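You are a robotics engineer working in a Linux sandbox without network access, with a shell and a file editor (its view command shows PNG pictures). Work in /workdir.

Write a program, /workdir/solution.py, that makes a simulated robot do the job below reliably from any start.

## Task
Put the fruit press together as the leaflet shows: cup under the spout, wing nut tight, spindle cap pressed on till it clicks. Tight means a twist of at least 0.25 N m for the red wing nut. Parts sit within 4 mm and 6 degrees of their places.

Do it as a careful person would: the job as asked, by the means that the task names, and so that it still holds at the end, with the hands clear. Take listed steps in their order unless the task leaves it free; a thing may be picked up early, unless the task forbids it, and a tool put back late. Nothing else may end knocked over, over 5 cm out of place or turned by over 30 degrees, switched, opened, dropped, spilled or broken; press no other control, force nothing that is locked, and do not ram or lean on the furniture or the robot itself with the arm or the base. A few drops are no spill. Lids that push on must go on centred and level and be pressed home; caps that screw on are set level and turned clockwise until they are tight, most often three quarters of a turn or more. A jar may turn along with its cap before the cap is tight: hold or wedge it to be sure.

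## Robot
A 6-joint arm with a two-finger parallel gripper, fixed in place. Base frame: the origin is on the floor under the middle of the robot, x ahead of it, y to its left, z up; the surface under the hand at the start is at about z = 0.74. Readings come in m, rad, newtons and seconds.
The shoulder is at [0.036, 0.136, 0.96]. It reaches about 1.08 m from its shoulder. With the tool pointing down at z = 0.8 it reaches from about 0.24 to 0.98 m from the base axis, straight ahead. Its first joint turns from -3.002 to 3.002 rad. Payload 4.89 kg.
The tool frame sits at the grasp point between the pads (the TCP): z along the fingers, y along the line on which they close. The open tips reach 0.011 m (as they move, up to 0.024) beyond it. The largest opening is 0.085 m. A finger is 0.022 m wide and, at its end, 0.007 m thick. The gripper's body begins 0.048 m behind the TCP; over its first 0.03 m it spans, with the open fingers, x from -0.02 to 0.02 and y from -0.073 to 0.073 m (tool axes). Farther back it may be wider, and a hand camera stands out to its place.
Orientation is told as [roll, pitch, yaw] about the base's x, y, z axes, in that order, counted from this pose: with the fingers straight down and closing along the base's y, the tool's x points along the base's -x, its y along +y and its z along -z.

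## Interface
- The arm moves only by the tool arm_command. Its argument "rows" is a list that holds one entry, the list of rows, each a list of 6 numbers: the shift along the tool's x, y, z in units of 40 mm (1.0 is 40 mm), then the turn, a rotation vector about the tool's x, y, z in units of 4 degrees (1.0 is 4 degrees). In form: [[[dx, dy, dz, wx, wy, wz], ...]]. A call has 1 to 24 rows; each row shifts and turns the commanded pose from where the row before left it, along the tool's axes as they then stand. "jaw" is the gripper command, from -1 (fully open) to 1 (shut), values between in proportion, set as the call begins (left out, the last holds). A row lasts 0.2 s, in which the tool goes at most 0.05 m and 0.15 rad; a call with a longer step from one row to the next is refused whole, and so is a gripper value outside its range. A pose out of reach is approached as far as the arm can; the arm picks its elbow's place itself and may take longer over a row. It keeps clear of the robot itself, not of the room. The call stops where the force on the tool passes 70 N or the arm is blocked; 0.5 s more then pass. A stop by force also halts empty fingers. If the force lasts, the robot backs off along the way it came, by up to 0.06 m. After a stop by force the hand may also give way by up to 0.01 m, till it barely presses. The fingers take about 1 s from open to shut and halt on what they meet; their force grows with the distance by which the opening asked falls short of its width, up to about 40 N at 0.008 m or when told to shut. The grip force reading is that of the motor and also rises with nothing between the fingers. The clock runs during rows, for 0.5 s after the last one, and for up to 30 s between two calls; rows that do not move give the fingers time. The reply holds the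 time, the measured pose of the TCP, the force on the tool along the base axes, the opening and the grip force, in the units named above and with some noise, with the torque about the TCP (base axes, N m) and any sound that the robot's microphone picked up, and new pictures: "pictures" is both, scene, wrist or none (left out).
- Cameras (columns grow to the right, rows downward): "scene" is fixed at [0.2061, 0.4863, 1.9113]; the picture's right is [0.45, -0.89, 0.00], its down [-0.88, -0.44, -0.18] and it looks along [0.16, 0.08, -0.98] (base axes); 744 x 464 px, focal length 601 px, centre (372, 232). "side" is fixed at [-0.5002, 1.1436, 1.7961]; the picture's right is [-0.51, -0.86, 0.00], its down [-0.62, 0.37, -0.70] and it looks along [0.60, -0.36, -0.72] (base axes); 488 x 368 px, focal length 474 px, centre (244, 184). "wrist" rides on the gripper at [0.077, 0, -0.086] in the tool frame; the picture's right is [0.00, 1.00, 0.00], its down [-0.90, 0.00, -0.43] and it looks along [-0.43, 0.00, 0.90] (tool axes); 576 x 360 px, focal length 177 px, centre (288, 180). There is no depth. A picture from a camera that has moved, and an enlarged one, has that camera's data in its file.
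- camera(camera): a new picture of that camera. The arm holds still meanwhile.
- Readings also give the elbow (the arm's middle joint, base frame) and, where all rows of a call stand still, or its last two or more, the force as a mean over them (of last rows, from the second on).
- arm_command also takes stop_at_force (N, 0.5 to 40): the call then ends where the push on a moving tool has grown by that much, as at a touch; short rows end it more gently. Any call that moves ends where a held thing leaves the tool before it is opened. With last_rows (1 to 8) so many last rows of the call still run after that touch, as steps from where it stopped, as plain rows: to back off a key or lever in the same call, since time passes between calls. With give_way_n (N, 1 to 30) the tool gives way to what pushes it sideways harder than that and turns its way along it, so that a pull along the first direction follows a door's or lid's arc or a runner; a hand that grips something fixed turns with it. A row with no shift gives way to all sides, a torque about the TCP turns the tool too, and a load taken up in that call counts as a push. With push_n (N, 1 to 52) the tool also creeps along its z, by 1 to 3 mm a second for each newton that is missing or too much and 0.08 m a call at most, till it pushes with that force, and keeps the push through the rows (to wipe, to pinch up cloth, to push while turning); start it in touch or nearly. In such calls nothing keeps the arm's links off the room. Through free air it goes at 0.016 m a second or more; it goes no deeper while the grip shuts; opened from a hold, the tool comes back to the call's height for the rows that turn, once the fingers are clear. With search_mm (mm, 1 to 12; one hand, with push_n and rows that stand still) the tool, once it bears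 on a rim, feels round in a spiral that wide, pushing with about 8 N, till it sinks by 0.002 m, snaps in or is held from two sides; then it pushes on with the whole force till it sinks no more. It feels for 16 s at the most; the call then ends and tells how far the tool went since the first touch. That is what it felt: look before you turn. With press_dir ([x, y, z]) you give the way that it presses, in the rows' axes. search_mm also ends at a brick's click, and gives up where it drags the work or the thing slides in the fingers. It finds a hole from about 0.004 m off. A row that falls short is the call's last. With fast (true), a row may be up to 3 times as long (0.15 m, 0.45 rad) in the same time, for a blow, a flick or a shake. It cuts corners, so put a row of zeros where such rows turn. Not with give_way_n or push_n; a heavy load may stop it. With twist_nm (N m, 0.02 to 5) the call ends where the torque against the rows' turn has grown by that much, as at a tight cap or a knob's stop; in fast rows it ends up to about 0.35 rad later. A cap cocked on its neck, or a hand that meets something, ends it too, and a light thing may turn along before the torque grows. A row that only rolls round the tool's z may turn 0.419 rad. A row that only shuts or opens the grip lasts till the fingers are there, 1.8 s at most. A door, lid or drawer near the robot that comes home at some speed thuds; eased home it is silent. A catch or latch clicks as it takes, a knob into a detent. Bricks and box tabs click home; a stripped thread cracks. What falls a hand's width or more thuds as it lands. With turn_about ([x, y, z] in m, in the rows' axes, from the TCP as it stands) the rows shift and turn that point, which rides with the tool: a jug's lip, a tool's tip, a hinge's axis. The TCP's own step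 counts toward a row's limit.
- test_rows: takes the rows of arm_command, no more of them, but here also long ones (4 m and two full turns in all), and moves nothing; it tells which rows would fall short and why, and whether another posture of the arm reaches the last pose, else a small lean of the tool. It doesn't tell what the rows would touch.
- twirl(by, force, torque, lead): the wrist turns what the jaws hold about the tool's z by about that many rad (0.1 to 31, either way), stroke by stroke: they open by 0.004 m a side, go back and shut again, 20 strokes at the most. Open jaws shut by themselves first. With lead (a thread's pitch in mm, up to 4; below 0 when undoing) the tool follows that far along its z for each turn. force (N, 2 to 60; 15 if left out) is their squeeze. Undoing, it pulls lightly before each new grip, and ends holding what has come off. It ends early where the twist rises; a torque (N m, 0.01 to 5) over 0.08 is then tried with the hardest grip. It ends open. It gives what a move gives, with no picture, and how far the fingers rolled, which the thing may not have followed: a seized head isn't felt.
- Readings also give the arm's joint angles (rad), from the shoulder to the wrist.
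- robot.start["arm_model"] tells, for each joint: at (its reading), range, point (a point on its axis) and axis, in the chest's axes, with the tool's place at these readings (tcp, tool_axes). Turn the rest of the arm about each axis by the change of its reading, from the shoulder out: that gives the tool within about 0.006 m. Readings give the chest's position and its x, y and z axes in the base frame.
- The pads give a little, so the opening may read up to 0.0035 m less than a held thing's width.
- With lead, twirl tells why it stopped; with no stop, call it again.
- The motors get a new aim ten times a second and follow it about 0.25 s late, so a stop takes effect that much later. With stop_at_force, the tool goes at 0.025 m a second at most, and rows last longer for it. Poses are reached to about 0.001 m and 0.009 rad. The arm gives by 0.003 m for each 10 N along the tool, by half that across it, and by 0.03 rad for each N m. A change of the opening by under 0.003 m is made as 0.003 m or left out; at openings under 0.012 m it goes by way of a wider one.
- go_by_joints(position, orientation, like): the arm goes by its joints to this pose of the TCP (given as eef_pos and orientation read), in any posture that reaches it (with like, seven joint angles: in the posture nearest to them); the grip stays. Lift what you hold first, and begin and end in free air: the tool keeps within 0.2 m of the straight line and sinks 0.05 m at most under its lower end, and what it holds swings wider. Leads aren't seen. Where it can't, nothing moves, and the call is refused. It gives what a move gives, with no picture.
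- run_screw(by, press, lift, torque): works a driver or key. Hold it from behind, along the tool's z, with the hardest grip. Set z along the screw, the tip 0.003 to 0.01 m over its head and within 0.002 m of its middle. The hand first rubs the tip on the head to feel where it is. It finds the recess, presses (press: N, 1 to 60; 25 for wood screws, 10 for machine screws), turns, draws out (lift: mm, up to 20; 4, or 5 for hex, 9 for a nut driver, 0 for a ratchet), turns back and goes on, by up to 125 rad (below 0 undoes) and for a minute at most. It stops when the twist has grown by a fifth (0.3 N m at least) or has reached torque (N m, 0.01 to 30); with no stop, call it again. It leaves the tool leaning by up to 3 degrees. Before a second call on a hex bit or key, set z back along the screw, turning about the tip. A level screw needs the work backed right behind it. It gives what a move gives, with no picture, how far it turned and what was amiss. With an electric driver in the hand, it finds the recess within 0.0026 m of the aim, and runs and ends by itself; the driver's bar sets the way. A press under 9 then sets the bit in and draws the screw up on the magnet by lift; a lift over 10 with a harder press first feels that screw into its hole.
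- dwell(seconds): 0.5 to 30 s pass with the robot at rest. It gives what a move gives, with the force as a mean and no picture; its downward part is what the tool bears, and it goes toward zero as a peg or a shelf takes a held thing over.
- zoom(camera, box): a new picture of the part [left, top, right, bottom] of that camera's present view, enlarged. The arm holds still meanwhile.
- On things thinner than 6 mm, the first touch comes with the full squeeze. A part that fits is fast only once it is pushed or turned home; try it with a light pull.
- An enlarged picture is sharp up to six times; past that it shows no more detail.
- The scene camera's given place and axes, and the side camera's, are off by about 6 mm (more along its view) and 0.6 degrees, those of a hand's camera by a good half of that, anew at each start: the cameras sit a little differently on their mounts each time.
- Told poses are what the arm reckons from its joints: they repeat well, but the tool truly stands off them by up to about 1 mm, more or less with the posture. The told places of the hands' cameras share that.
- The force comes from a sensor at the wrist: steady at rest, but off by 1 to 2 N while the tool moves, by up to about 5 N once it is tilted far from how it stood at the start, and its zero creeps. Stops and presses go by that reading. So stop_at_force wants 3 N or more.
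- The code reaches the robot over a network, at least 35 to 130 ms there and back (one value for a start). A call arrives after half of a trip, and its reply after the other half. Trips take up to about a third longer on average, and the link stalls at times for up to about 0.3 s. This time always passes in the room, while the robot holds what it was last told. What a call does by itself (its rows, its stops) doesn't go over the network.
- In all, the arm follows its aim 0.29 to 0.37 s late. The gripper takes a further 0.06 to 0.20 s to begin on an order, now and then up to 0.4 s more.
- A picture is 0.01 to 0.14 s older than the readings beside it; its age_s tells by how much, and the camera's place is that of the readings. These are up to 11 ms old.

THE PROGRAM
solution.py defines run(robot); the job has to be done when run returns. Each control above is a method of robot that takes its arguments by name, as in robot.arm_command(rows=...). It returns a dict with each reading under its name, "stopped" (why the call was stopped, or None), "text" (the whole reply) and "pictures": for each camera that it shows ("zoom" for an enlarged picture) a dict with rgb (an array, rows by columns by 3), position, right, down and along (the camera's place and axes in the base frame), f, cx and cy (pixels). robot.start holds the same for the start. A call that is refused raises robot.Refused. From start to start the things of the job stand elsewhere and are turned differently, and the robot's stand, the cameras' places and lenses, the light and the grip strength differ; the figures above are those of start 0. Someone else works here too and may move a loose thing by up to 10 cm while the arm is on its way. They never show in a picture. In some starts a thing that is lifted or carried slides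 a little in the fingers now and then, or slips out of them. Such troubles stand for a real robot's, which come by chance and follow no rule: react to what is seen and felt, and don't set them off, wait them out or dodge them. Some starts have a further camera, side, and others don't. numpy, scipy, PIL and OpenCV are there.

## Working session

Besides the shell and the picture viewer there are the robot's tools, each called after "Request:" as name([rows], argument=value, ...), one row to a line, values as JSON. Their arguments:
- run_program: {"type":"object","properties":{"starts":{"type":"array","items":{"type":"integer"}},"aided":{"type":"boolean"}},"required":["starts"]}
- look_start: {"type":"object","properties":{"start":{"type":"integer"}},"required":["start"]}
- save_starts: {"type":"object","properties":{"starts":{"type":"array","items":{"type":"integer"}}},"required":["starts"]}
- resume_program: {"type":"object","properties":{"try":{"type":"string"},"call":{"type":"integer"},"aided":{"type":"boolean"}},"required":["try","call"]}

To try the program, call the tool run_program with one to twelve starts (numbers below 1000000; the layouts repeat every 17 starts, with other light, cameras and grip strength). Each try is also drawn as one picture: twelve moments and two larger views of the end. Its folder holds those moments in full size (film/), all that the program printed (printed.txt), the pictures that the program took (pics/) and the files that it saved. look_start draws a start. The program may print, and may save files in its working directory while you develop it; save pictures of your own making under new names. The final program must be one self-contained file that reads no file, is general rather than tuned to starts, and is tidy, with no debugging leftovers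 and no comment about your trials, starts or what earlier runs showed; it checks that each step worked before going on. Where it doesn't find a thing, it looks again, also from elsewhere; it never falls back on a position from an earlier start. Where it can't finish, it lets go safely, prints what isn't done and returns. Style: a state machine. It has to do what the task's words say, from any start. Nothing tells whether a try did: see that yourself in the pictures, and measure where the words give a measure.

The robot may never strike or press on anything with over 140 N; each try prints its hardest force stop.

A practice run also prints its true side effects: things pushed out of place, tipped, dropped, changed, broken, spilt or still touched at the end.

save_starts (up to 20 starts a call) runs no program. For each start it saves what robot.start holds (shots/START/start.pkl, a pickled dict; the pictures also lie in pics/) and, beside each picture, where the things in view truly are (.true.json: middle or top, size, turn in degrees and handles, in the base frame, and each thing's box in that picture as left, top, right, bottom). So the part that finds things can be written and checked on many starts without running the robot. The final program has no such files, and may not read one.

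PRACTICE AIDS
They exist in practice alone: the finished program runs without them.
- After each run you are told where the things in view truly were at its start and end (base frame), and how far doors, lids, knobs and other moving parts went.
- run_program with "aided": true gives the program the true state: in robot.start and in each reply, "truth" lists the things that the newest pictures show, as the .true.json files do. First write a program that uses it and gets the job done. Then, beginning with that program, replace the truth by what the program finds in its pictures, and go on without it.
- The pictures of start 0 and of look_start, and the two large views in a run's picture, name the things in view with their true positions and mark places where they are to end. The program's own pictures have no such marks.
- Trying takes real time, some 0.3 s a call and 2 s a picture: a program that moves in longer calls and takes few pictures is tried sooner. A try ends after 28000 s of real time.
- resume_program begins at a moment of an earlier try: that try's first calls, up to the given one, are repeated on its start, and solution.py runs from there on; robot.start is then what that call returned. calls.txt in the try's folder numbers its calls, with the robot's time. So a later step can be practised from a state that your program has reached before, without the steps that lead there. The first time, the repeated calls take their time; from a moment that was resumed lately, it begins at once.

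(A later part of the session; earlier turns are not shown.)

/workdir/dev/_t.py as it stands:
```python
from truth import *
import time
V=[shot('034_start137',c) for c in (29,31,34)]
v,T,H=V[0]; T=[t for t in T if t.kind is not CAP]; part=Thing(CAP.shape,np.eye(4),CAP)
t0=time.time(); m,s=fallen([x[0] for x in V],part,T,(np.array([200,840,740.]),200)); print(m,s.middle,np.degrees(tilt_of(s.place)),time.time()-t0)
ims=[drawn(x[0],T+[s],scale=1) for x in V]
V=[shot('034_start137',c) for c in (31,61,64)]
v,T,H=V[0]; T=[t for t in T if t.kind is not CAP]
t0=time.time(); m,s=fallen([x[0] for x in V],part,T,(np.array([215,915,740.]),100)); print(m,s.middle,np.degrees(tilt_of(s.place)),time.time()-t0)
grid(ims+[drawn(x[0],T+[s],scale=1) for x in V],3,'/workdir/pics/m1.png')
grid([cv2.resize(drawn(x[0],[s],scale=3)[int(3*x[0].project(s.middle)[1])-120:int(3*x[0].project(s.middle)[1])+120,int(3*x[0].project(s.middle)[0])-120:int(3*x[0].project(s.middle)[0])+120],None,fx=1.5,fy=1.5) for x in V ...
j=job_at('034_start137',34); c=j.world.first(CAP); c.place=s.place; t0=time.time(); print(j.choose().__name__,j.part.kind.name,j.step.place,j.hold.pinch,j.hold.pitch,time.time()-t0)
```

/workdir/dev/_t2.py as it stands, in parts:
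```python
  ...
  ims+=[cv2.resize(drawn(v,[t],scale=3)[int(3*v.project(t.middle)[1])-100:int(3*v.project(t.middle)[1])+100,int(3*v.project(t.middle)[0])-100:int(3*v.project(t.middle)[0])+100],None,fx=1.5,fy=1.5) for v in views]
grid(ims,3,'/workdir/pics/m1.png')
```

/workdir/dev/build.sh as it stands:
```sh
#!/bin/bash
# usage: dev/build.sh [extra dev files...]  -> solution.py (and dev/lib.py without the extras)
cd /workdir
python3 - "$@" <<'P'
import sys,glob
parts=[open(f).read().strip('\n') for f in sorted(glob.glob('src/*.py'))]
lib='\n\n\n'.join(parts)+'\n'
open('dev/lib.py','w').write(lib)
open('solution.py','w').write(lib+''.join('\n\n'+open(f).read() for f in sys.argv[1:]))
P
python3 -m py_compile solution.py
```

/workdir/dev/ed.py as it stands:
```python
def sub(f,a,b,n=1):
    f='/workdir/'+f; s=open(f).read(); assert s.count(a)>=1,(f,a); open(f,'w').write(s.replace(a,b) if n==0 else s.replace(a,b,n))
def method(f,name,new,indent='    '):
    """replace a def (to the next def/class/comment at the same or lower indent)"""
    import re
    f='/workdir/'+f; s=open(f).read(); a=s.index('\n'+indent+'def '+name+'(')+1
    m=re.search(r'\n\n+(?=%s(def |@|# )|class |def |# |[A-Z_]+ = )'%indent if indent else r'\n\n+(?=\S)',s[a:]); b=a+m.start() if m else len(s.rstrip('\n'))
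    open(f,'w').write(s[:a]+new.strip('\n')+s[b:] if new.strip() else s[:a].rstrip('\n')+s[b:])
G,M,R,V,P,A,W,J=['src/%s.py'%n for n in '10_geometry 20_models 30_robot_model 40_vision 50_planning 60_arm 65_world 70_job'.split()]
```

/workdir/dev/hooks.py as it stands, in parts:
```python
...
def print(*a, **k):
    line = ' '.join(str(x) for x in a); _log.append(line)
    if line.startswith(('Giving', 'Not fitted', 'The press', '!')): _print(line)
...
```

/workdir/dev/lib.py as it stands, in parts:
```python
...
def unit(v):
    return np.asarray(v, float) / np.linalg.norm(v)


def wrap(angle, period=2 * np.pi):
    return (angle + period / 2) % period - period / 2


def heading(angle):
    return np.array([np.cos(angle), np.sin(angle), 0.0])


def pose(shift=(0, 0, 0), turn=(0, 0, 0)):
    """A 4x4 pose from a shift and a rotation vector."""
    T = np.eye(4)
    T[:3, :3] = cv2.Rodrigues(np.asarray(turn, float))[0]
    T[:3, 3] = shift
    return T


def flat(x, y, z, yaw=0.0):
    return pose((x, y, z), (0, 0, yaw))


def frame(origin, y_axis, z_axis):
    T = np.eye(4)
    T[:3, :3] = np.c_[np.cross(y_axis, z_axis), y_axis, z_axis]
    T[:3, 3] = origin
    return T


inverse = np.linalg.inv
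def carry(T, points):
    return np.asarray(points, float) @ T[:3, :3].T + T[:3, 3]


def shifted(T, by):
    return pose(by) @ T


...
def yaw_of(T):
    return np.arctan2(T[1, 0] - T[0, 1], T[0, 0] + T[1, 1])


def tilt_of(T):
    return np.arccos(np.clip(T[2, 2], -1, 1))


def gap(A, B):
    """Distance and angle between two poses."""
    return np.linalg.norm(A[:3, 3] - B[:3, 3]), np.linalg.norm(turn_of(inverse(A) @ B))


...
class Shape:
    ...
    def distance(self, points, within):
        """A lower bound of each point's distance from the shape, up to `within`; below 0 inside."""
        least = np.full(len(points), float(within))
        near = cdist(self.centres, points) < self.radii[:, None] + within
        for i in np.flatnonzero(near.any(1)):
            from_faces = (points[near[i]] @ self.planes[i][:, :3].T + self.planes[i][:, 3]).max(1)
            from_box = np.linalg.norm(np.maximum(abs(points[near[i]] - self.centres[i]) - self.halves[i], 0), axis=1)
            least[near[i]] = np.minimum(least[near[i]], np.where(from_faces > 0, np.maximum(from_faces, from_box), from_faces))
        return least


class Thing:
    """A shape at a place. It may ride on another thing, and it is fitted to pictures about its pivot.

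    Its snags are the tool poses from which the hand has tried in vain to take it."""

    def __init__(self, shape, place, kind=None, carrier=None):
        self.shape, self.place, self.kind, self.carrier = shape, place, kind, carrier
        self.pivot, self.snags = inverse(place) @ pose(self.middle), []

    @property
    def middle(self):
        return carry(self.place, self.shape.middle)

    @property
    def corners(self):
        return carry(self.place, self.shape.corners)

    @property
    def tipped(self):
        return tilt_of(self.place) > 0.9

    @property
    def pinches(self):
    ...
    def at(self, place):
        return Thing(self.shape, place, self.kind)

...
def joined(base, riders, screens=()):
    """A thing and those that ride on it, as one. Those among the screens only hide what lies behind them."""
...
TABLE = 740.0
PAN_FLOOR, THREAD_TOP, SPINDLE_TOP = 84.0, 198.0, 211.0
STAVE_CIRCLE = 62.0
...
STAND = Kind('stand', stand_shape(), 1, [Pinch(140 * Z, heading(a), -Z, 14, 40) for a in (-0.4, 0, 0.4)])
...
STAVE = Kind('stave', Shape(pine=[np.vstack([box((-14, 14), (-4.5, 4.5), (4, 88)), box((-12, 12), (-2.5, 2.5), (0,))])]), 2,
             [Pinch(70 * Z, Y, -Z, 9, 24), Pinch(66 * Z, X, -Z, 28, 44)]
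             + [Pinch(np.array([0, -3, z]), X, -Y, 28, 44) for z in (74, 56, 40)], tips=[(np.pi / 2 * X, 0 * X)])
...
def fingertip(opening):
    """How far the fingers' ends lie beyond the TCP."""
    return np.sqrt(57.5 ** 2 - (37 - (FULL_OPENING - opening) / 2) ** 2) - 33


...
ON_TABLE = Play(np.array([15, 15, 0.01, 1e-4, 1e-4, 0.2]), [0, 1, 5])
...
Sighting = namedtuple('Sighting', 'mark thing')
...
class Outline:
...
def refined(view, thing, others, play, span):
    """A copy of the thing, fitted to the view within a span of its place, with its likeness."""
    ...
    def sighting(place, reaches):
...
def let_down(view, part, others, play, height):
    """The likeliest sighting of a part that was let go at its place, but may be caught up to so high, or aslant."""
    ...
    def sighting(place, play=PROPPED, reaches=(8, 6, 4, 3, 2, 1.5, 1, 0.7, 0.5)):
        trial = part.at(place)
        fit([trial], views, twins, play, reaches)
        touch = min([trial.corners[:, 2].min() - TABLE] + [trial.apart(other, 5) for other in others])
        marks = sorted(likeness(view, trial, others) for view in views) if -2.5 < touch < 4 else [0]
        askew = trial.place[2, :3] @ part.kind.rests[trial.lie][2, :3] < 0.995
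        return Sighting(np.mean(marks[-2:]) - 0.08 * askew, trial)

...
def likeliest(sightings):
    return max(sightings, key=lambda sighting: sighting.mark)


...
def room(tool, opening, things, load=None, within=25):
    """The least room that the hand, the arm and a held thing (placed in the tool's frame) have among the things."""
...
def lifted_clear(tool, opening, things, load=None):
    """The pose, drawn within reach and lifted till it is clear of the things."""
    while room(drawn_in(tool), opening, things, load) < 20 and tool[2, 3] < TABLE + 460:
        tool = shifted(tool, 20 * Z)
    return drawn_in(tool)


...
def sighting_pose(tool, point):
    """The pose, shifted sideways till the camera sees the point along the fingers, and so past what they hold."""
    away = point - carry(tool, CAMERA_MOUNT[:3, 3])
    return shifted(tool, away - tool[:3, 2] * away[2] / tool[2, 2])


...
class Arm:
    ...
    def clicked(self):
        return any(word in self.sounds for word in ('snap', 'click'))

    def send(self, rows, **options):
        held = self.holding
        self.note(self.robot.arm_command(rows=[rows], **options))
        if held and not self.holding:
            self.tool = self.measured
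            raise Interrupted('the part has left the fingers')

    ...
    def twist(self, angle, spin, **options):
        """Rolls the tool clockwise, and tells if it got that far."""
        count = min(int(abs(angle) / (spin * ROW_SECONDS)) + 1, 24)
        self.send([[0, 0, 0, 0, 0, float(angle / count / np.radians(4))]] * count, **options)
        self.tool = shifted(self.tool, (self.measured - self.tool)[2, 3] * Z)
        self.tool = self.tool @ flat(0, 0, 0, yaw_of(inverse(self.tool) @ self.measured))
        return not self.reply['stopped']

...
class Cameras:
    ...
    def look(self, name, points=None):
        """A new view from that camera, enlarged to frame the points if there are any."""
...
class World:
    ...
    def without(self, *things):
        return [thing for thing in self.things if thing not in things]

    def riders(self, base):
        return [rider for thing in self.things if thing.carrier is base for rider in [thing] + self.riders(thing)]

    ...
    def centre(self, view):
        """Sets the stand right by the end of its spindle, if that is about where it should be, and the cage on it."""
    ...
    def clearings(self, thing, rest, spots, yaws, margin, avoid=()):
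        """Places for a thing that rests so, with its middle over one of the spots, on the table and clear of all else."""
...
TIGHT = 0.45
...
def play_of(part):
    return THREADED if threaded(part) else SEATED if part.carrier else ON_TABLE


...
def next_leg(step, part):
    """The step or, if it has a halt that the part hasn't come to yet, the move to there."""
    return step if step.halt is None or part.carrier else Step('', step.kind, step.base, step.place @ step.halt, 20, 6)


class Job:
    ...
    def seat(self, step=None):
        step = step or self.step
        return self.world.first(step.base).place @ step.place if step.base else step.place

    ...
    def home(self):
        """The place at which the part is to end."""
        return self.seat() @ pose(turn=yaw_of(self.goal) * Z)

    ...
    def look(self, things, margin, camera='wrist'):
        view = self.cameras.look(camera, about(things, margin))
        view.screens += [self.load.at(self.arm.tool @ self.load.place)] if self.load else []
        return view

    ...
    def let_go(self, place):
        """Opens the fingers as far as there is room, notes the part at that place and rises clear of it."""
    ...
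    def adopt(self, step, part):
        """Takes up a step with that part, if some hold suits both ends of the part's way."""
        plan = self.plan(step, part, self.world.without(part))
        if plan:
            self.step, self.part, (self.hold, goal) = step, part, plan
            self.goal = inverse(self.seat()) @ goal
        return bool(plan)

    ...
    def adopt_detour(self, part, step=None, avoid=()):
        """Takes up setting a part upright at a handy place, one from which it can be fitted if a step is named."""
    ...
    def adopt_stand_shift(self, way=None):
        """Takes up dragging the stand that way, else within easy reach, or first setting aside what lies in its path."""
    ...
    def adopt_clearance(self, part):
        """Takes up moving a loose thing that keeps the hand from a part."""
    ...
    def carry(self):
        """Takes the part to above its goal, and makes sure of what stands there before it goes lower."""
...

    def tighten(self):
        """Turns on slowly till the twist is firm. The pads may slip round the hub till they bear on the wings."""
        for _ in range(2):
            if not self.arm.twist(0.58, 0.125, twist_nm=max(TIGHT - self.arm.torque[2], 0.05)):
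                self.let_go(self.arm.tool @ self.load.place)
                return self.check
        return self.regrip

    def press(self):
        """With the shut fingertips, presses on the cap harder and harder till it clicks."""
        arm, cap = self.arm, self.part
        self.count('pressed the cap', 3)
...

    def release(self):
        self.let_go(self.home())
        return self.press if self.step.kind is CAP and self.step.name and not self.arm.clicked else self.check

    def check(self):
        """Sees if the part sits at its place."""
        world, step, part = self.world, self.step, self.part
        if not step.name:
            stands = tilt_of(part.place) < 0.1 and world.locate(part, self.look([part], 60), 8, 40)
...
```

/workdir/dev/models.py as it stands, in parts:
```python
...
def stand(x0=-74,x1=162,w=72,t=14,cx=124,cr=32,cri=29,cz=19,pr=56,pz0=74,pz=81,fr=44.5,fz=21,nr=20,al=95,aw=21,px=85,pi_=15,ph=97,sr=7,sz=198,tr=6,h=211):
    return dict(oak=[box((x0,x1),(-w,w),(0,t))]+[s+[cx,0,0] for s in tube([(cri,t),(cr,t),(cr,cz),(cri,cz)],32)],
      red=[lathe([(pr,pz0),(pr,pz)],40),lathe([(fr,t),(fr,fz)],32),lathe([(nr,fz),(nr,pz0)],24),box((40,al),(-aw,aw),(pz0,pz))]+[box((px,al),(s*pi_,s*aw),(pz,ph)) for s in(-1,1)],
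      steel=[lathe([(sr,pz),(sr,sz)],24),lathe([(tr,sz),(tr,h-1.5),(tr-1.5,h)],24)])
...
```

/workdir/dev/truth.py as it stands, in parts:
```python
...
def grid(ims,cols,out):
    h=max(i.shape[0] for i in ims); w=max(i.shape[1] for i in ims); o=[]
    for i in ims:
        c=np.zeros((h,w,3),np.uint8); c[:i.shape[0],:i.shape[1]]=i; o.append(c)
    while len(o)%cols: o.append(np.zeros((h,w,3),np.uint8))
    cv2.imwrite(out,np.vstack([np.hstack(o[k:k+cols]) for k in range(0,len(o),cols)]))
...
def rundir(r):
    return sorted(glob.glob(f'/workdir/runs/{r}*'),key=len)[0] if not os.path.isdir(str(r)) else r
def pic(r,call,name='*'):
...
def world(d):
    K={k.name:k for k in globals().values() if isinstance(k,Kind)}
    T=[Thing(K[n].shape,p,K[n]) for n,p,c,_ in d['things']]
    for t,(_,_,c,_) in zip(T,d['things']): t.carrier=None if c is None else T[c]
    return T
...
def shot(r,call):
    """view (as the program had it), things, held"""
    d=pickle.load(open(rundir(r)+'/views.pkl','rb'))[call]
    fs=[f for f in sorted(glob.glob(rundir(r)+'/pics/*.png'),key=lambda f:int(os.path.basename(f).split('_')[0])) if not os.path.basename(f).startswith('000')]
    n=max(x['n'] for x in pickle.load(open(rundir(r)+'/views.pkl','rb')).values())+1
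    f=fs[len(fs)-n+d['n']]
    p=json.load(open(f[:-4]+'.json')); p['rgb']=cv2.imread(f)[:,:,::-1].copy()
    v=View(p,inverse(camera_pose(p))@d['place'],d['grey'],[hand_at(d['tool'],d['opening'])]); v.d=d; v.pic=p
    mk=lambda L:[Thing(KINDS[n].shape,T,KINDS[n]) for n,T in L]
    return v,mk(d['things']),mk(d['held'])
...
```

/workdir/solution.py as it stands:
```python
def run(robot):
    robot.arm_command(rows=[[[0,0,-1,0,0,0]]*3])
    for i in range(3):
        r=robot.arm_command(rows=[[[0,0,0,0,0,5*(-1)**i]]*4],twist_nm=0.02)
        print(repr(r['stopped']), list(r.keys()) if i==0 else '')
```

```bash
cd /workdir/dev; cat > _e.py <<'E'
from ed import *
sub(M,"PAN_FLOOR, THREAD_TOP, SPINDLE_TOP = 84.0, 198.0, 211.0","THREAD_TOP, SPINDLE_TOP = 198.0, 211.0")
sub(A,"""    def send(self, rows""","""    @property
    def strained(self):
        \"\"\"Whether the last move ended because the twist had grown as much as was asked.\"\"\"
        return 'torque' in (self.reply['stopped'] or '')

    def send(self, rows""")
method(J,'tighten','''
    def tighten(self):
        """Turns on slowly till the twist is firm. The pads may slip round the hub till they bear on the wings."""
        arm = self.arm
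        for _ in range(2):
            arm.twist(0.58, 0.125, twist_nm=max(TIGHT - arm.torque[2], 0.05))
            if arm.strained:
                self.let_go(arm.tool @ self.load.place)
                return self.check
        return self.regrip
''')
method(J,'release','''
    def release(self):
        """Lets go of the part at its place. The nut isn't done before it is tight, nor the cap before it has clicked."""
        self.let_go(self.home())
        if self.step.name == 'wing nut':
            return self.retrieve
        return self.press if self.step.name == 'cap' and not self.arm.clicked else self.check
''')
E
python3 _e.py; ./build.sh; cd ..; awk 'length>124{print FILENAME":"FNR": "$0}' src/*.py
```

```text
src/10_geometry.py:162:             least[near[i]] = np.minimum(least[near[i]], np.where(from_faces > 0, np.maximum(from_faces, from_box), from_faces))
src/40_vision.py:281:     marks = {name: (points[names == name], np.ones((names == name).sum()) / (names == name).sum() / len(set(names))) for name in set(names)}
src/40_vision.py:366:     starts = [shifted(pads @ pose(turn=turn) @ inverse(pads) @ part.place, -down * Z) for down in (0, 3, 6, 9) for turn in turns]
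src/40_vision.py:380:     return Sighting(mark, caught) if mark > seated.mark + 0.17 and (offset[2, 3] > 3.5 or tilt_of(offset) > 0.06) else seated
src/40_vision.py:407:     level = likeliest([Sighting(0, part)] + [sighting(seen.thing.place, ON_TABLE, (2, 1.5, 1, 0.7, 0.5)) for seen, _ in found])
src/50_planning.py:19:     least = min([axis[:, 2].min() - radius for axis, radius in limbs] + [part.corners[:, 2].min() for part in moving]) - TABLE
src/65_world.py:48:         models = [joined(Thing(kind.shape, rest, kind), [Thing(STAVE.shape, rest @ slot) for slot in slots]) for rest in rests]
src/65_world.py:69:             far = [refined(view, own.at(seen.place), others, play, 3) for _, seen in far if gap(seen.place, thing.place)[0] > 15]
src/70_job.py:26:          *[Step(f'stave {i + 1}', STAVE, CAGE, flat(0, 0, 0, i * np.pi / 5) @ flat(STAVE_CIRCLE, 0, 0, np.pi / 2), 76, 7, (2, 0))
src/70_job.py:131:         return shifted(self.seat() @ self.goal @ aside @ pose(above * self.step.slant) @ inverse(self.load.place), above * Z)
src/70_job.py:241:         yaws = yaw_of(part.place) + np.pi / 4 * np.array([0, 1, -1, 2, -2, 3, -3, 4] if part.kind.turns or part.tipped else [0])
src/70_job.py:275:         for place in world.clearings(stand, STAND.rests[0], [stand.middle + move for move in moves], [yaw_of(stand.place)], 10):
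src/70_job.py:299:         loose = [thing for thing in world.without(part) if thing.kind.pinches and not (thing.carrier or world.riders(thing))]
src/70_job.py:372:         if (any(self.adopt(next_leg(step, part), part) for part in free) or any(self.adopt_detour(part, step) for part in free)
src/70_job.py:437:         """Takes some of a part's weight and slides it home: the stand, which is too heavy to carry, or a part on its seat."""
src/70_job.py:451:             above = lifted_clear(sighting_pose(above, carry(base.place, SPINDLE_TOP * Z)), arm.opening, world.things, self.load)
src/70_job.py:466:         """Sees the part in the hand and its seat in one picture, and lines the two up. Where pictures disagree, it averages."""
src/70_job.py:484:         """The cage may stand off centre. So a board stops within the upper hoop and shoves it till it has room all round."""
src/70_job.py:543:         top = frame(cap.place[:3, 3] + (np.ptp(cap.corners[:, 2]) + fingertip(0)) * Z, unit(arm.tool[:3, 1] * (1, 1, 0)), -Z)
src/70_job.py:567:         mark, seen = let_down(self.look([part], 25), part, world.without(part), play_of(part), 14 * (part.kind is not STAVE))
```

```bash
cd /workdir/dev; cat > _e.py <<'E'
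from ed import *
sub(G,"""            from_faces = (points[near[i]] @ self.planes[i][:, :3].T + self.planes[i][:, 3]).max(1)
            from_box = np.linalg.norm(np.maximum(abs(points[near[i]] - self.centres[i]) - self.halves[i], 0), axis=1)
            least[near[i]] = np.minimum(least[near[i]], np.where(from_faces > 0, np.maximum(from_faces, from_box), from_faces))
""","""            k = near[i]
            from_faces = (points[k] @ self.planes[i][:, :3].T + self.planes[i][:, 3]).max(1)
            from_box = np.linalg.norm(np.maximum(abs(points[k] - self.centres[i]) - self.halves[i], 0), axis=1)
            least[k] = np.minimum(least[k], np.where(from_faces > 0, np.maximum(from_faces, from_box), from_faces))
""")
sub(V,"""    marks = {name: (points[names == name], np.ones((names == name).sum()) / (names == name).sum() / len(set(names))) for name in set(names)}
""","""    counts = Counter(names)
    marks = {name: (points[names == name], np.full(count, 1 / count / len(counts))) for name, count in counts.items()}
""")
sub(V,"""    starts = [shifted(pads @ pose(turn=turn) @ inverse(pads) @ part.place, -down * Z) for down in (0, 3, 6, 9) for turn in turns]
""","""    starts = [shifted(pads @ pose(turn=turn) @ inverse(pads) @ part.place, -down * Z)
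              for down in (0, 3, 6, 9) for turn in turns]
""")
sub(V,"""    return Sighting(mark, caught) if mark > seated.mark + 0.17 and (offset[2, 3] > 3.5 or tilt_of(offset) > 0.06) else seated
""","""    unseated = offset[2, 3] > 3.5 or tilt_of(offset) > 0.06
    return Sighting(mark, caught) if unseated and mark > seated.mark + 0.17 else seated
""")
sub(V,"""    level = likeliest([Sighting(0, part)] + [sighting(seen.thing.place, ON_TABLE, (2, 1.5, 1, 0.7, 0.5)) for seen, _ in found])
""","""    level = likeliest([Sighting(0, part)]
                      + [sighting(seen.thing.place, ON_TABLE, (2, 1.5, 1, 0.7, 0.5)) for seen, _ in found])
""")
sub(P,"""    least = min([axis[:, 2].min() - radius for axis, radius in limbs] + [part.corners[:, 2].min() for part in moving]) - TABLE
""","""    least = min([axis[:, 2].min() - radius for axis, radius in limbs]
                + [part.corners[:, 2].min() for part in moving]) - TABLE
""")
sub(W,"""        models = [joined(Thing(kind.shape, rest, kind), [Thing(STAVE.shape, rest @ slot) for slot in slots]) for rest in rests]
""","""        models = [joined(Thing(kind.shape, rest, kind), [Thing(STAVE.shape, rest @ slot) for slot in slots])
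                  for rest in rests]
""")
sub(W,"""            far = [refined(view, own.at(seen.place), others, play, 3) for _, seen in far if gap(seen.place, thing.place)[0] > 15]
""","""            far = [refined(view, own.at(seen.place), others, play, 3)
                   for _, seen in far if gap(seen.place, thing.place)[0] > 15]
""")
sub(J,"""flat(STAVE_CIRCLE, 0, 0, np.pi / 2), 76, 7, (2, 0))
           for i in range(10)],""","""flat(STAVE_CIRCLE, 0, 0, np.pi / 2),
                76, 7, (2, 0)) for i in range(10)],""")
sub(J,"""        return shifted(self.seat() @ self.goal @ aside @ pose(above * self.step.slant) @ inverse(self.load.place), above * Z)
""","""        place = self.seat() @ self.goal @ aside @ pose(above * self.step.slant)
        return shifted(place @ inverse(self.load.place), above * Z)
""")
sub(J,"""        yaws = yaw_of(part.place) + np.pi / 4 * np.array([0, 1, -1, 2, -2, 3, -3, 4] if part.kind.turns or part.tipped else [0])
""","""        eighths = [0, 1, -1, 2, -2, 3, -3, 4] if part.kind.turns or part.tipped else [0]
        yaws = yaw_of(part.place) + np.pi / 4 * np.array(eighths)
""")
sub(J,"""        for place in world.clearings(stand, STAND.rests[0], [stand.middle + move for move in moves], [yaw_of(stand.place)], 10):
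""","""        spots = [stand.middle + move for move in moves]
        for place in world.clearings(stand, STAND.rests[0], spots, [yaw_of(stand.place)], 10):
""")
sub(J,"""        loose = [thing for thing in world.without(part) if thing.kind.pinches and not (thing.carrier or world.riders(thing))]
""","""        loose = [thing for thing in world.without(part)
                 if thing.kind.pinches and not (thing.carrier or world.riders(thing))]
""")
sub(J,"""        if (any(self.adopt(next_leg(step, part), part) for part in free) or any(self.adopt_detour(part, step) for part in free)
                or any(self.adopt_clearance(part) for part in free) or not self.fitted and self.adopt_stand_shift()):
""","""        if (any(self.adopt(next_leg(step, part), part) for part in free)
                or any(self.adopt_detour(part, step) for part in free)
                or any(self.adopt_clearance(part) for part in free)
                or not self.fitted and self.adopt_stand_shift()):
""")
sub(J,"Takes some of a part's weight and slides it home: the stand, which is too heavy to carry, or a part on its seat.","Takes some of a part's weight and slides it home: the heavy stand, or a part that is on its seat.")
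sub(J,"""            above = lifted_clear(sighting_pose(above, carry(base.place, SPINDLE_TOP * Z)), arm.opening, world.things, self.load)
""","""            above = sighting_pose(above, carry(base.place, SPINDLE_TOP * Z))
            above = lifted_clear(above, arm.opening, world.things, self.load)
""")
sub(J,"Sees the part in the hand and its seat in one picture, and lines the two up. Where pictures disagree, it averages.","Sees the part in the hand and its seat in one picture, and lines the two up, averaging over later pictures.")
sub(J,"The cage may stand off centre. So a board stops within the upper hoop and shoves it till it has room all round.","The cage may stand off centre. So a board stops within the upper hoop and shoves it till there is room.")
sub(J,"""        top = frame(cap.place[:3, 3] + (np.ptp(cap.corners[:, 2]) + fingertip(0)) * Z, unit(arm.tool[:3, 1] * (1, 1, 0)), -Z)
""","""        height = np.ptp(cap.corners[:, 2]) + fingertip(0)
        top = frame(cap.place[:3, 3] + height * Z, unit(arm.tool[:3, 1] * (1, 1, 0)), -Z)
""")
sub(J,"""        mark, seen = let_down(self.look([part], 25), part, world.without(part), play_of(part), 14 * (part.kind is not STAVE))
""","""        height = 0 if part.kind is STAVE else 14
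        mark, seen = let_down(self.look([part], 25), part, world.without(part), play_of(part), height)
""")
E
python3 _e.py; ./build.sh; cd ..; awk 'length>124' solution.py | wc -l; cd dev; python3 sim.py '[1,8]' | cut -c1-200; python3 _t.py | head -2; cd ..; cp solution.py /tmp/final_041.py; md5sum solution.py
```

```text
0
1 None ~cap L15(4/2) cup(25/17) pan(2/10) cage(25/1) ^board(19/17) board(25/1) ^board(19/17) board(25/1) block(18/2) block(17/2) plate(11/9) wing (7/7) cap(4/2) ok cpu1
8 None ~wing (7/4) ~stand(25/25) cup(25/17) pan(2/10) cage(25/1) ^board(19/17) board(25/1) ^board(22/18 w70) board(25/1) block(18/2) block(18/2) plate(11/9) wing (7/7) cap(4/2) ok cpu0
0.24395405923087918 [244.92 946.83 755.8 ] 92.7255243814959 7.963037490844727
0.4880472193405576 [248.58 950.63 750.87] 1.2460695839130145 6.814255475997925
ec5b088ff821378e8d6adba39319f06a  solution.py
```

Request:
run_program(starts=[143,144,145,146,147,148,149,150])

```text
start 143: the program ran to its end; ended at 1470 s after 682 calls; force stops 0; side effects: none; picture: runs/041_start143/film.png
truly, at the start (base frame, m): press stand middle [0.412, 0.598, 0.845], turned 47.0 degrees; blue juice cup middle [0.468, 0.38, 0.766], turned 11.0 degrees; white juice pan middle [0.267, 0.949, 0.751], turned -154.0 degrees; hoop cage middle [0.137, 0.731, 0.773], turned -40.0 degrees; stave middle [0.68, 0.474, 0.792], turned -45.0 degrees; stave middle [0.712, 0.442, 0.792], turned -45.0 degrees; stave middle [0.744, 0.411, 0.792], turned -45.0 degrees; stave middle [0.776, 0.379, 0.792], turned -45.0 degrees; stave middle [0.808, 0.347, 0.792], turned -45.0 degrees; stave middle [0.714, 0.508, 0.792], turned -45.0 degrees; stave middle [0.746, 0.476, 0.792], turned -45.0 degrees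; stave middle [0.778, 0.445, 0.792], turned -45.0 degrees; stave middle [0.81, 0.413, 0.792], turned -45.0 degrees; stave middle [0.842, 0.381, 0.792], turned -45.0 degrees; half-round pressing board middle [0.854, 0.493, 0.761], turned 109.0 degrees; pressing block middle [0.691, 0.127, 0.759], turned 36.0 degrees
truly, at the end (base frame, m): press stand middle [0.413, 0.598, 0.845], turned 47.0 degrees; blue juice cup middle [0.472, 0.543, 0.782], turned -62.0 degrees; white juice pan middle [0.396, 0.614, 0.831], turned 47.0 degrees; hoop cage middle [0.382, 0.626, 0.857], turned -96.0 degrees; stave middle [0.408, 0.683, 0.868], turned -24.0 degrees; stave middle [0.436, 0.657, 0.868], turned 120.0 degrees; stave middle [0.369, 0.687, 0.868], turned 12.0 degrees; stave middle [0.444, 0.62, 0.868], turned 84.0 degrees; stave middle [0.336, 0.667, 0.868], turned 48.0 degrees; stave middle [0.429, 0.585, 0.868], turned 48.0 degrees; stave middle [0.321, 0.632, 0.868], turned 84.0 degrees; stave middle [0.396, 0.565, 0.868], turned 12.0 degrees; stave middle [0.329, 0.595, 0.868], turned 120.0 degrees; stave middle [0.358, 0.569, 0.868], turned -24.0 degrees; half-round pressing board middle [0.361, 0.645, 0.845], turned 47.0 degrees; pressing block middle [0.395, 0.641, 0.879], turned 48.0 degrees
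The press is put together.

start 144: the program ran to its end; ended at 1416 s after 670 calls; force stops 0; side effects: none; picture: runs/041_start144/film.png
truly, at the start (base frame, m): press stand middle [0.432, 0.704, 0.845], turned -49.0 degrees; blue juice cup middle [0.436, 0.455, 0.766], turned -169.0 degrees; white juice pan middle [0.104, 0.958, 0.751], turned -22.0 degrees; hoop cage middle [0.178, 0.713, 0.773], turned -44.0 degrees; stave middle [0.565, 0.653, 0.792], turned -65.0 degrees; stave middle [0.584, 0.612, 0.792], turned -65.0 degrees; stave middle [0.602, 0.571, 0.792], turned -65.0 degrees; stave middle [0.621, 0.53, 0.792], turned -65.0 degrees; stave middle [0.64, 0.489, 0.792], turned -65.0 degrees; stave middle [0.609, 0.673, 0.792], turned -65.0 degrees; stave middle [0.627, 0.632, 0.792], turned -65.0 degrees; stave middle [0.646, 0.591, 0.792], turned -65.0 degrees; stave middle [0.665, 0.55, 0.792], turned -65.0 degrees; stave middle [0.683, 0.509, 0.792], turned -65.0 degrees; half-round pressing board middle [0.519, 0.506, 0.761], turned -49.0 degrees; pressing block middle [0.779, 0.286, 0.759], turned -171.0 degrees
truly, at the end (base frame, m): press stand middle [0.403, 0.676, 0.845], turned -50.0 degrees; blue juice cup middle [0.34, 0.624, 0.782], turned -163.0 degrees; white juice pan middle [0.422, 0.692, 0.831], turned -50.0 degrees; hoop cage middle [0.438, 0.704, 0.857], turned -49.0 degrees; stave middle [0.376, 0.698, 0.868], turned -85.0 degrees; stave middle [0.499, 0.709, 0.868], turned -85.0 degrees; stave middle [0.413, 0.761, 0.868], turned -157.0 degrees; stave middle [0.484, 0.745, 0.868], turned -49.0 degrees; stave middle [0.451, 0.764, 0.868], turned 167.0 degrees; stave middle [0.424, 0.643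, 0.868], turned 167.0 degrees; stave middle [0.391, 0.663, 0.868], turned -49.0 degrees; stave middle [0.462, 0.647, 0.868], turned -157.0 degrees; stave middle [0.49, 0.672, 0.868], turned -121.0 degrees; stave middle [0.384, 0.736, 0.868], turned -121.0 degrees; half-round pressing board middle [0.415, 0.685, 0.845], turned 130.0 degrees; pressing block middle [0.45, 0.687, 0.879], turned 130.0 degrees
The press is put together.

start 145: the program ran to its end; ended at 1357 s after 636 calls; force stops 0; side effects: none; picture: runs/041_start145/film.png
truly, at the start (base frame, m): press stand middle [0.394, 0.651, 0.845], turned -139.0 degrees; blue juice cup middle [0.373, 0.407, 0.766], turned -9.0 degrees; white juice pan middle [0.174, 0.887, 0.751], turned -139.0 degrees; hoop cage middle [0.127, 0.67, 0.773], turned 47.0 degrees; stave middle [0.564, 0.493, 0.792], turned -45.0 degrees; stave middle [0.596, 0.461, 0.792], turned -45.0 degrees; stave middle [0.627, 0.429, 0.792], turned -45.0 degrees; stave middle [0.659, 0.397, 0.792], turned -45.0 degrees; stave middle [0.69, 0.365, 0.792], turned -45.0 degrees; stave middle [0.598, 0.527, 0.792], turned -45.0 degrees; stave middle [0.63, 0.494, 0.792], turned -45.0 degrees; stave middle [0.661, 0.462, 0.792], turned -45.0 degrees; stave middle [0.693, 0.43, 0.792], turned -45.0 degrees; stave middle [0.725, 0.398, 0.792], turned -45.0 degrees; half-round pressing board middle [0.741, 0.514, 0.761], turned -127.0 degrees; pressing block middle [0.714, 0.256, 0.759], turned 4.0 degrees
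truly, at the end (base frame, m): press stand middle [0.394, 0.651, 0.845], turned -139.0 degrees; blue juice cup middle [0.34, 0.713, 0.782], turned 93.0 degrees; white juice pan middle [0.41, 0.634, 0.831], turned -139.0 degrees; hoop cage middle [0.422, 0.621, 0.857], turned 41.0 degrees; stave middle [0.454, 0.675, 0.868], turned -31.0 degrees; stave middle [0.479, 0.646, 0.868], turned 113.0 degrees; stave middle [0.417, 0.683, 0.868], turned 5.0 degrees; stave middle [0.382, 0.668, 0.868], turned 40.0 degrees; stave middle [0.483, 0.608, 0.868], turned 77.0 degrees; stave middle [0.362, 0.636, 0.868], turned 77.0 degrees; stave middle [0.463, 0.575, 0.868], turned 41.0 degrees; stave middle [0.365, 0.598, 0.868], turned 113.0 degrees; stave middle [0.428, 0.56, 0.868], turned 5.0 degrees; stave middle [0.39, 0.568, 0.868], turned -31.0 degrees; half-round pressing board middle [0.441, 0.6, 0.845], turned -138.0 degrees; pressing block middle [0.407, 0.608, 0.879], turned -138.0 degrees
The press is put together.

start 146: the program ran to its end; ended at 1347 s after 642 calls; force stops 0; side effects: none; picture: runs/041_start146/film.png
truly, at the start (base frame, m): press stand middle [0.416, 0.694, 0.845], turned 123.0 degrees; blue juice cup middle [0.352, 0.443, 0.766], turned 99.0 degrees; white juice pan middle [0.258, 0.949, 0.751], turned -141.0 degrees; hoop cage middle [0.093, 0.803, 0.773], turned -145.0 degrees; stave middle [0.555, 0.596, 0.792], turned -37.0 degrees; stave middle [0.591, 0.569, 0.792], turned -37.0 degrees; stave middle [0.627, 0.542, 0.792], turned -37.0 degrees; stave middle [0.663, 0.515, 0.792], turned -37.0 degrees; stave middle [0.7, 0.488, 0.792], turned -37.0 degrees; stave middle [0.584, 0.634, 0.792],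 turned -37.0 degrees; stave middle [0.62, 0.607, 0.792], turned -37.0 degrees; stave middle [0.656, 0.581, 0.792], turned -37.0 degrees; stave middle [0.692, 0.554, 0.792], turned -37.0 degrees; stave middle [0.728, 0.527, 0.792], turned -37.0 degrees; half-round pressing board middle [0.574, 0.469, 0.761], turned -51.0 degrees; pressing block middle [0.651, 0.276, 0.759], turned -174.0 degrees
truly, at the end (base frame, m): press stand middle [0.416, 0.694, 0.845], turned 123.0 degrees; blue juice cup middle [0.484, 0.74, 0.782], turned 103.0 degrees; white juice pan middle [0.396, 0.68, 0.831], turned 124.0 degrees; hoop cage middle [0.38, 0.669, 0.857], turned -161.0 degrees; stave middle [0.399, 0.728, 0.868], turned -17.0 degrees; stave middle [0.43, 0.706, 0.868], turned 127.0 degrees; stave middle [0.361, 0.728, 0.868], turned 19.0 degrees; stave middle [0.443, 0.67, 0.868], turned 91.0 degrees; stave middle [0.33, 0.705, 0.868], turned 55.0 degrees; stave middle [0.431, 0.633, 0.868], turned 55.0 degrees; stave middle [0.319, 0.668, 0.868], turned 91.0 degrees; stave middle [0.401, 0.61, 0.868], turned 19.0 degrees; stave middle [0.331, 0.632, 0.868], turned 127.0 degrees; stave middle [0.362, 0.61, 0.868], turned -17.0 degrees; half-round pressing board middle [0.405, 0.686, 0.845], turned -57.0 degrees; pressing block middle [0.369, 0.686, 0.879], turned 124.0 degrees
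The press is put together.

start 147: the program ran to its end; ended at 1300 s after 600 calls; force stops 0; side effects: none; picture: runs/041_start147/film.png
truly, at the start (base frame, m): press stand middle [0.388, 0.61, 0.845], turned -63.0 degrees; blue juice cup middle [0.16, 0.571, 0.766], turned 111.0 degrees; white juice pan middle [0.191, 0.953, 0.751], turned 105.0 degrees; hoop cage middle [0.089, 0.719, 0.773], turned 126.0 degrees; stave middle [0.58, 0.557, 0.792], turned -56.0 degrees; stave middle [0.604, 0.519, 0.792], turned -56.0 degrees; stave middle [0.629, 0.482, 0.792], turned -56.0 degrees; stave middle [0.654, 0.444, 0.792], turned -56.0 degrees; stave middle [0.679, 0.407, 0.792], turned -56.0 degrees; stave middle [0.62, 0.584, 0.792], turned -56.0 degrees; stave middle [0.644, 0.546, 0.792], turned -56.0 degrees; stave middle [0.669, 0.509, 0.792], turned -56.0 degrees; stave middle [0.694, 0.471, 0.792], turned -56.0 degrees; stave middle [0.719, 0.434, 0.792], turned -56.0 degrees; half-round pressing board middle [0.506, 0.424, 0.761], turned 129.0 degrees; pressing block middle [0.633, 0.078, 0.759], turned -156.0 degrees
truly, at the end (base frame, m): press stand middle [0.388, 0.61, 0.845], turned -63.0 degrees; blue juice cup middle [0.313, 0.573, 0.782], turned 78.0 degrees; white juice pan middle [0.41, 0.621, 0.831], turned -64.0 degrees; hoop cage middle [0.427, 0.63, 0.857], turned 80.0 degrees; stave middle [0.383, 0.674, 0.868], turned -135.0 degrees; stave middle [0.488, 0.62, 0.868], turned -99.0 degrees; stave middle [0.418, 0.691, 0.868], turned 9.0 degrees; stave middle [0.482, 0.658, 0.868], turned 117.0 degrees; stave middle [0.456, 0.685, 0.868], turned -27.0 degrees; stave middle [0.398, 0.575, 0.868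], turned 153.0 degrees; stave middle [0.371, 0.602, 0.868], turned -63.0 degrees; stave middle [0.436, 0.569, 0.868], turned 9.0 degrees; stave middle [0.366, 0.64, 0.868], turned 81.0 degrees; stave middle [0.47, 0.586, 0.868], turned 45.0 degrees; half-round pressing board middle [0.401, 0.617, 0.845], turned 117.0 degrees; pressing block middle [0.436, 0.612, 0.879], turned -64.0 degrees
The press is put together.

start 148: the program ran to its end; ended at 1318 s after 620 calls; force stops 0; side effects: none; picture: runs/041_start148/film.png
truly, at the start (base frame, m): press stand middle [0.481, 0.623, 0.845], turned 79.0 degrees; blue juice cup middle [0.417, 0.396, 0.766], turned -78.0 degrees; white juice pan middle [0.247, 0.935, 0.751], turned 54.0 degrees; hoop cage middle [0.13, 0.769, 0.773], turned -42.0 degrees; stave middle [0.649, 0.491, 0.792], turned -44.0 degrees; stave middle [0.681, 0.459, 0.792], turned -44.0 degrees; stave middle [0.714, 0.428, 0.792], turned -44.0 degrees; stave middle [0.746, 0.397, 0.792], turned -44.0 degrees; stave middle [0.779, 0.366, 0.792], turned -44.0 degrees; stave middle [0.682, 0.525, 0.792], turned -44.0 degrees; stave middle [0.714, 0.494, 0.792], turned -44.0 degrees; stave middle [0.747, 0.463, 0.792], turned -44.0 degrees; stave middle [0.779, 0.432, 0.792], turned -44.0 degrees; stave middle [0.812, 0.401, 0.792], turned -44.0 degrees; half-round pressing board middle [0.882, 0.489, 0.761], turned 148.0 degrees; pressing block middle [0.681, 0.235, 0.759], turned -71.0 degrees
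truly, at the end (base frame, m): press stand middle [0.481, 0.623, 0.845], turned 79.0 degrees; blue juice cup middle [0.562, 0.607, 0.782], turned -119.0 degrees; white juice pan middle [0.459, 0.626, 0.831], turned 79.0 degrees; hoop cage middle [0.44, 0.631, 0.857], turned -66.0 degrees; stave middle [0.472, 0.684, 0.868], turned -30.0 degrees; stave middle [0.498, 0.656, 0.868], turned 114.0 degrees; stave middle [0.434, 0.692, 0.868], turned 6.0 degrees; stave middle [0.501, 0.618, 0.868], turned 78.0 degrees; stave middle [0.399, 0.677, 0.868], turned 42.0 degrees; stave middle [0.482, 0.585, 0.868], turned 42.0 degrees; stave middle [0.38, 0.643, 0.868], turned 78.0 degrees; stave middle [0.447, 0.569, 0.868], turned 6.0 degrees; stave middle [0.384, 0.606, 0.868], turned 114.0 degrees; stave middle [0.409, 0.577, 0.868], turned -30.0 degrees; half-round pressing board middle [0.412, 0.636, 0.845], turned 79.0 degrees; pressing block middle [0.445, 0.65, 0.879], turned -100.0 degrees
The press is put together.

start 149: the program ran to its end; ended at 1663 s after 744 calls; force stops 0; side effects: none; picture: runs/041_start149/film.png
truly, at the start (base frame, m): press stand middle [0.451, 0.661, 0.845], turned 136.0 degrees; blue juice cup middle [0.403, 0.381, 0.766], turned 125.0 degrees; white juice pan middle [0.258, 0.93, 0.751], turned 54.0 degrees; hoop cage middle [0.165, 0.649, 0.773], turned -6.0 degrees; stave middle [0.656, 0.469, 0.792], turned -46.0 degrees; stave middle [0.687, 0.436, 0.792], turned -46.0 degrees; stave middle [0.718, 0.404, 0.792], turned -46.0 degrees; stave middle [0.749, 0.371, 0.792], turned -46.0 degrees; stave middle [0.78, 0.338, 0.792], turned -46.0 degrees; stave middle [0.691, 0.502, 0.792], turned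 -46.0 degrees; stave middle [0.722, 0.469, 0.792], turned -46.0 degrees; stave middle [0.753, 0.437, 0.792], turned -46.0 degrees; stave middle [0.784, 0.404, 0.792], turned -46.0 degrees; stave middle [0.815, 0.371, 0.792], turned -46.0 degrees; half-round pressing board middle [0.686, 0.221, 0.761], turned -143.0 degrees; pressing block middle [0.751, 0.148, 0.759], turned -29.0 degrees
truly, at the end (base frame, m): press stand middle [0.451, 0.661, 0.845], turned 136.0 degrees; blue juice cup middle [0.508, 0.719, 0.782], turned 148.0 degrees; white juice pan middle [0.435, 0.644, 0.831], turned 136.0 degrees; hoop cage middle [0.423, 0.631, 0.857], turned -42.0 degrees; stave middle [0.465, 0.677, 0.868], turned 138.0 degrees; stave middle [0.43, 0.693, 0.868], turned -6.0 degrees; stave middle [0.484, 0.643, 0.868], turned 102.0 degrees; stave middle [0.393, 0.685, 0.868], turned 30.0 degrees; stave middle [0.479, 0.605, 0.868], turned 66.0 degrees; stave middle [0.367, 0.657, 0.868], turned 66.0 degrees; stave middle [0.454, 0.577, 0.868], turned 30.0 degrees; stave middle [0.363, 0.619, 0.868], turned 102.0 degrees; stave middle [0.416, 0.569, 0.868], turned -6.0 degrees; stave middle [0.381, 0.585, 0.868], turned 138.0 degrees; half-round pressing board middle [0.442, 0.653, 0.845], turned -43.0 degrees; pressing block middle [0.437, 0.618, 0.879], turned -43.0 degrees
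The press is put together.

start 150: the program ran to its end; ended at 1396 s after 649 calls; force stops 0; side effects: none; picture: runs/041_start150/film.png
truly, at the start (base frame, m): press stand middle [0.549, 0.648, 0.845], turned -44.0 degrees; blue juice cup middle [0.539, 0.448, 0.766], turned 43.0 degrees; white juice pan middle [0.158, 0.907, 0.751], turned -29.0 degrees; hoop cage middle [0.416, 0.857, 0.773], turned -106.0 degrees; stave middle [0.644, 0.559, 0.792], turned -45.0 degrees; stave middle [0.676, 0.528, 0.792], turned -45.0 degrees; stave middle [0.708, 0.496, 0.792], turned -45.0 degrees; stave middle [0.74, 0.464, 0.792], turned -45.0 degrees; stave middle [0.771, 0.432, 0.792], turned -45.0 degrees; stave middle [0.678, 0.593, 0.792], turned -45.0 degrees; stave middle [0.71, 0.561, 0.792], turned -45.0 degrees; stave middle [0.742, 0.53, 0.792], turned -45.0 degrees; stave middle [0.774, 0.498, 0.792], turned -45.0 degrees; stave middle [0.805, 0.466, 0.792], turned -45.0 degrees; half-round pressing board middle [0.609, 0.497, 0.761], turned -40.0 degrees; pressing block middle [0.95, 0.495, 0.759], turned 41.0 degrees
truly, at the end (base frame, m): press stand middle [0.521, 0.609, 0.845], turned -43.0 degrees; blue juice cup middle [0.464, 0.549, 0.782], turned 59.0 degrees; white juice pan middle [0.536, 0.627, 0.831], turned -44.0 degrees; hoop cage middle [0.55, 0.641, 0.857], turned -81.0 degrees; stave middle [0.594, 0.685, 0.868], turned -45.0 degrees; stave middle [0.559, 0.702, 0.868], turned -9.0 degrees; stave middle [0.611, 0.65, 0.868], turned 99.0 degrees; stave middle [0.522, 0.697, 0.868], turned 27.0 degrees; stave middle [0.604, 0.613, 0.868], turned 63.0 degrees; stave middle [0.494, 0.67, 0.868],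 turned 63.0 degrees; stave middle [0.577, 0.586, 0.868], turned 27.0 degrees; stave middle [0.488, 0.632, 0.868], turned 99.0 degrees; stave middle [0.539, 0.58, 0.868], turned -9.0 degrees; stave middle [0.505, 0.598, 0.868], turned -45.0 degrees; half-round pressing board middle [0.529, 0.62, 0.845], turned 137.0 degrees; pressing block middle [0.564, 0.627, 0.879], turned -43.0 degrees
The press is put together.
```

```bash
cd /workdir; ls runs/041_start143 runs/041_start143/film; ls runs/041_start143/pics | tail -8; cat runs/041_start143/printed.txt
```

```text
runs/041_start143:
calls.txt
film
film.png
pics
printed.txt
solution.py

runs/041_start143/film:
00_0s.png
01_49s.png
02_105s.png
03_156s.png
04_223s.png
05_357s.png
06_495s.png
07_762s.png
08_893s.png
09_1043s.png
10_1291s.png
11_1470s.png
723_zoom.json
723_zoom.png
725_zoom.json
725_zoom.png
731_zoom.json
731_zoom.png
739_zoom.json
739_zoom.png
The press is put together.
```

```bash
cd /workdir/dev; cat > meas.py <<'E'
# lines: start | stand x y yaw | cup x y z | pan x y z yaw | cage x y z yaw | staves x y yaw ... | board x y z yaw | block x y z yaw   (mm, degrees)
from truth import *
for line in sys.stdin:
    if not line.strip(): continue
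    n,S,cup,pan,cage,st,bo,bl=[np.array(p.split(),float) for p in line.split('|')]
    y=np.radians(S[2]-90); F=flat(*(np.r_[S[:2],0]-42*heading(y))[:2],740,y); I=inverse(F); d=lambda p,q:np.linalg.norm(carry(I,p)-q)
    ang=lambda a,per:abs(wrap(a-S[2],per))
    o='%d cup %.1f pan %.1f/%.0f cage %.1f/%.0f'%(n[0],d(cup,(124,0,42)),d(pan[:3],(18.5,0,91)),ang(pan[3],360),d(cage[:3],(0,0,117)),ang(cage[3],36))
    e=[min((d((x,yy,868),62*heading(i*np.pi/5)+128*Z),ang(a-36*i,180),i) for i in range(10)) for x,yy,a in st.reshape(-1,3)]
    o+=' staves(%d) %.1f/%.0f'%(len({x[2] for x in e}),*np.max(e,0)[:2])
    o+=' board %.1f/%.0f block %.1f/%.0f'%(min(d(bo[:3],(s*28,0,105)) for s in (1,-1)),ang(bo[3],180),min(d(bl[:3],(0,s*20,139)) for s in (1,-1)),ang(bl[3],180))
    print(o)
E
python3 meas.py <<'E'
143|413 598 47|472 543 782|396 614 831 47|382 626 857 -96|408 683 -24 436 657 120 369 687 12 444 620 84 336 667 48 429 585 48 321 632 84 396 565 12 329 595 120 358 569 -24|361 645 845 47|395 641 879 48
144|403 676 -50|340 624 782|422 692 831 -50|438 704 857 -49|376 698 -85 499 709 -85 413 761 -157 484 745 -49 451 764 167 424 643 167 391 663 -49 462 647 -157 490 672 -121 384 736 -121|415 685 845 130|450 687 879 130
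145|394 651 -139|340 713 782|410 634 831 -139|422 621 857 41|454 675 -31 479 646 113 417 683 5 382 668 40 483 608 77 362 636 77 463 575 41 365 598 113 428 560 5 390 568 -31|441 600 845 -138|407 608 879 -138
146|416 694 123|484 740 782|396 680 831 124|380 669 857 -161|399 728 -17 430 706 127 361 728 19 443 670 91 330 705 55 431 633 55 319 668 91 401 610 19 331 632 127 362 610 -17|405 686 845 -57|369 686 879 124
147|388 610 -63|313 573 782|410 621 831 -64|427 630 857 80|383 674 -135 488 620 -99 418 691 9 482 658 117 456 685 -27 398 575 153 371 602 -63 436 569 9 366 640 81 470 586 45|401 617 845 117|436 612 879 -64
148|481 623 79|562 607 782|459 626 831 79|440 631 857 -66|472 684 -30 498 656 114 434 692 6 501 618 78 399 677 42 482 585 42 380 643 78 447 569 6 384 606 114 409 577 -30|412 636 845 79|445 650 879 -100
149|451 661 136|508 719 782|435 644 831 136|423 631 857 -42|465 677 138 430 693 -6 484 643 102 393 685 30 479 605 66 367 657 66 454 577 30 363 619 102 416 569 -6 381 585 138|442 653 845 -43|437 618 879 -43
150|521 609 -43|464 549 782|536 627 831 -44|550 641 857 -81|594 685 -45 559 702 -9 611 650 99 522 697 27 604 613 63 494 670 63 577 586 27 488 632 99 539 580 -9 505 598 -45|529 620 845 137|564 627 879 -43
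E
cat > ends.py <<'E'
# last pictures of the tries: the nut's check and the cap's check
from truth import *
ims=[]
for r in sorted(glob.glob('/workdir/runs/'+sys.argv[1]+'_start*')):
    fs=sorted(glob.glob(r+'/pics/*.png'),key=lambda f:int(os.path.basename(f).split('_')[0]))
    for f in (fs[-1],):
        im=cv2.resize(cv2.imread(f),(480,300)); cv2.putText(im,r.split('start')[-1],(4,16),0,.6,(0,255,255),2); ims.append(im)
grid(ims,4,'/workdir/pics/m1.png')
E
python3 ends.py 041
```

```text
143 cup 1.3 pan 0.2/0 cage 0.7/1 staves(10) 2.4/1 board 1.1/0 block 1.0/1
144 cup 0.7 pan 1.3/0 cage 3.0/1 staves(10) 3.9/1 board 1.3/0 block 2.1/0
145 cup 0.2 pan 0.9/0 cage 1.8/0 staves(10) 3.0/1 board 2.1/1 block 1.9/1
146 cup 1.5 pan 1.2/1 cage 2.3/4 staves(10) 6.4/4 board 0.8/0 block 2.1/1
147 cup 2.0 pan 1.1/1 cage 1.8/1 staves(10) 2.5/0 board 0.8/0 block 1.7/1
148 cup 0.6 pan 1.8/0 cage 0.2/1 staves(10) 2.5/1 board 0.5/0 block 1.6/1
149 cup 1.0 pan 0.3/0 cage 1.2/2 staves(10) 3.2/2 board 2.2/1 block 1.4/1
150 cup 1.1 pan 1.3/1 cage 1.3/2 staves(10) 4.3/2 board 1.7/0 block 1.0/0
```

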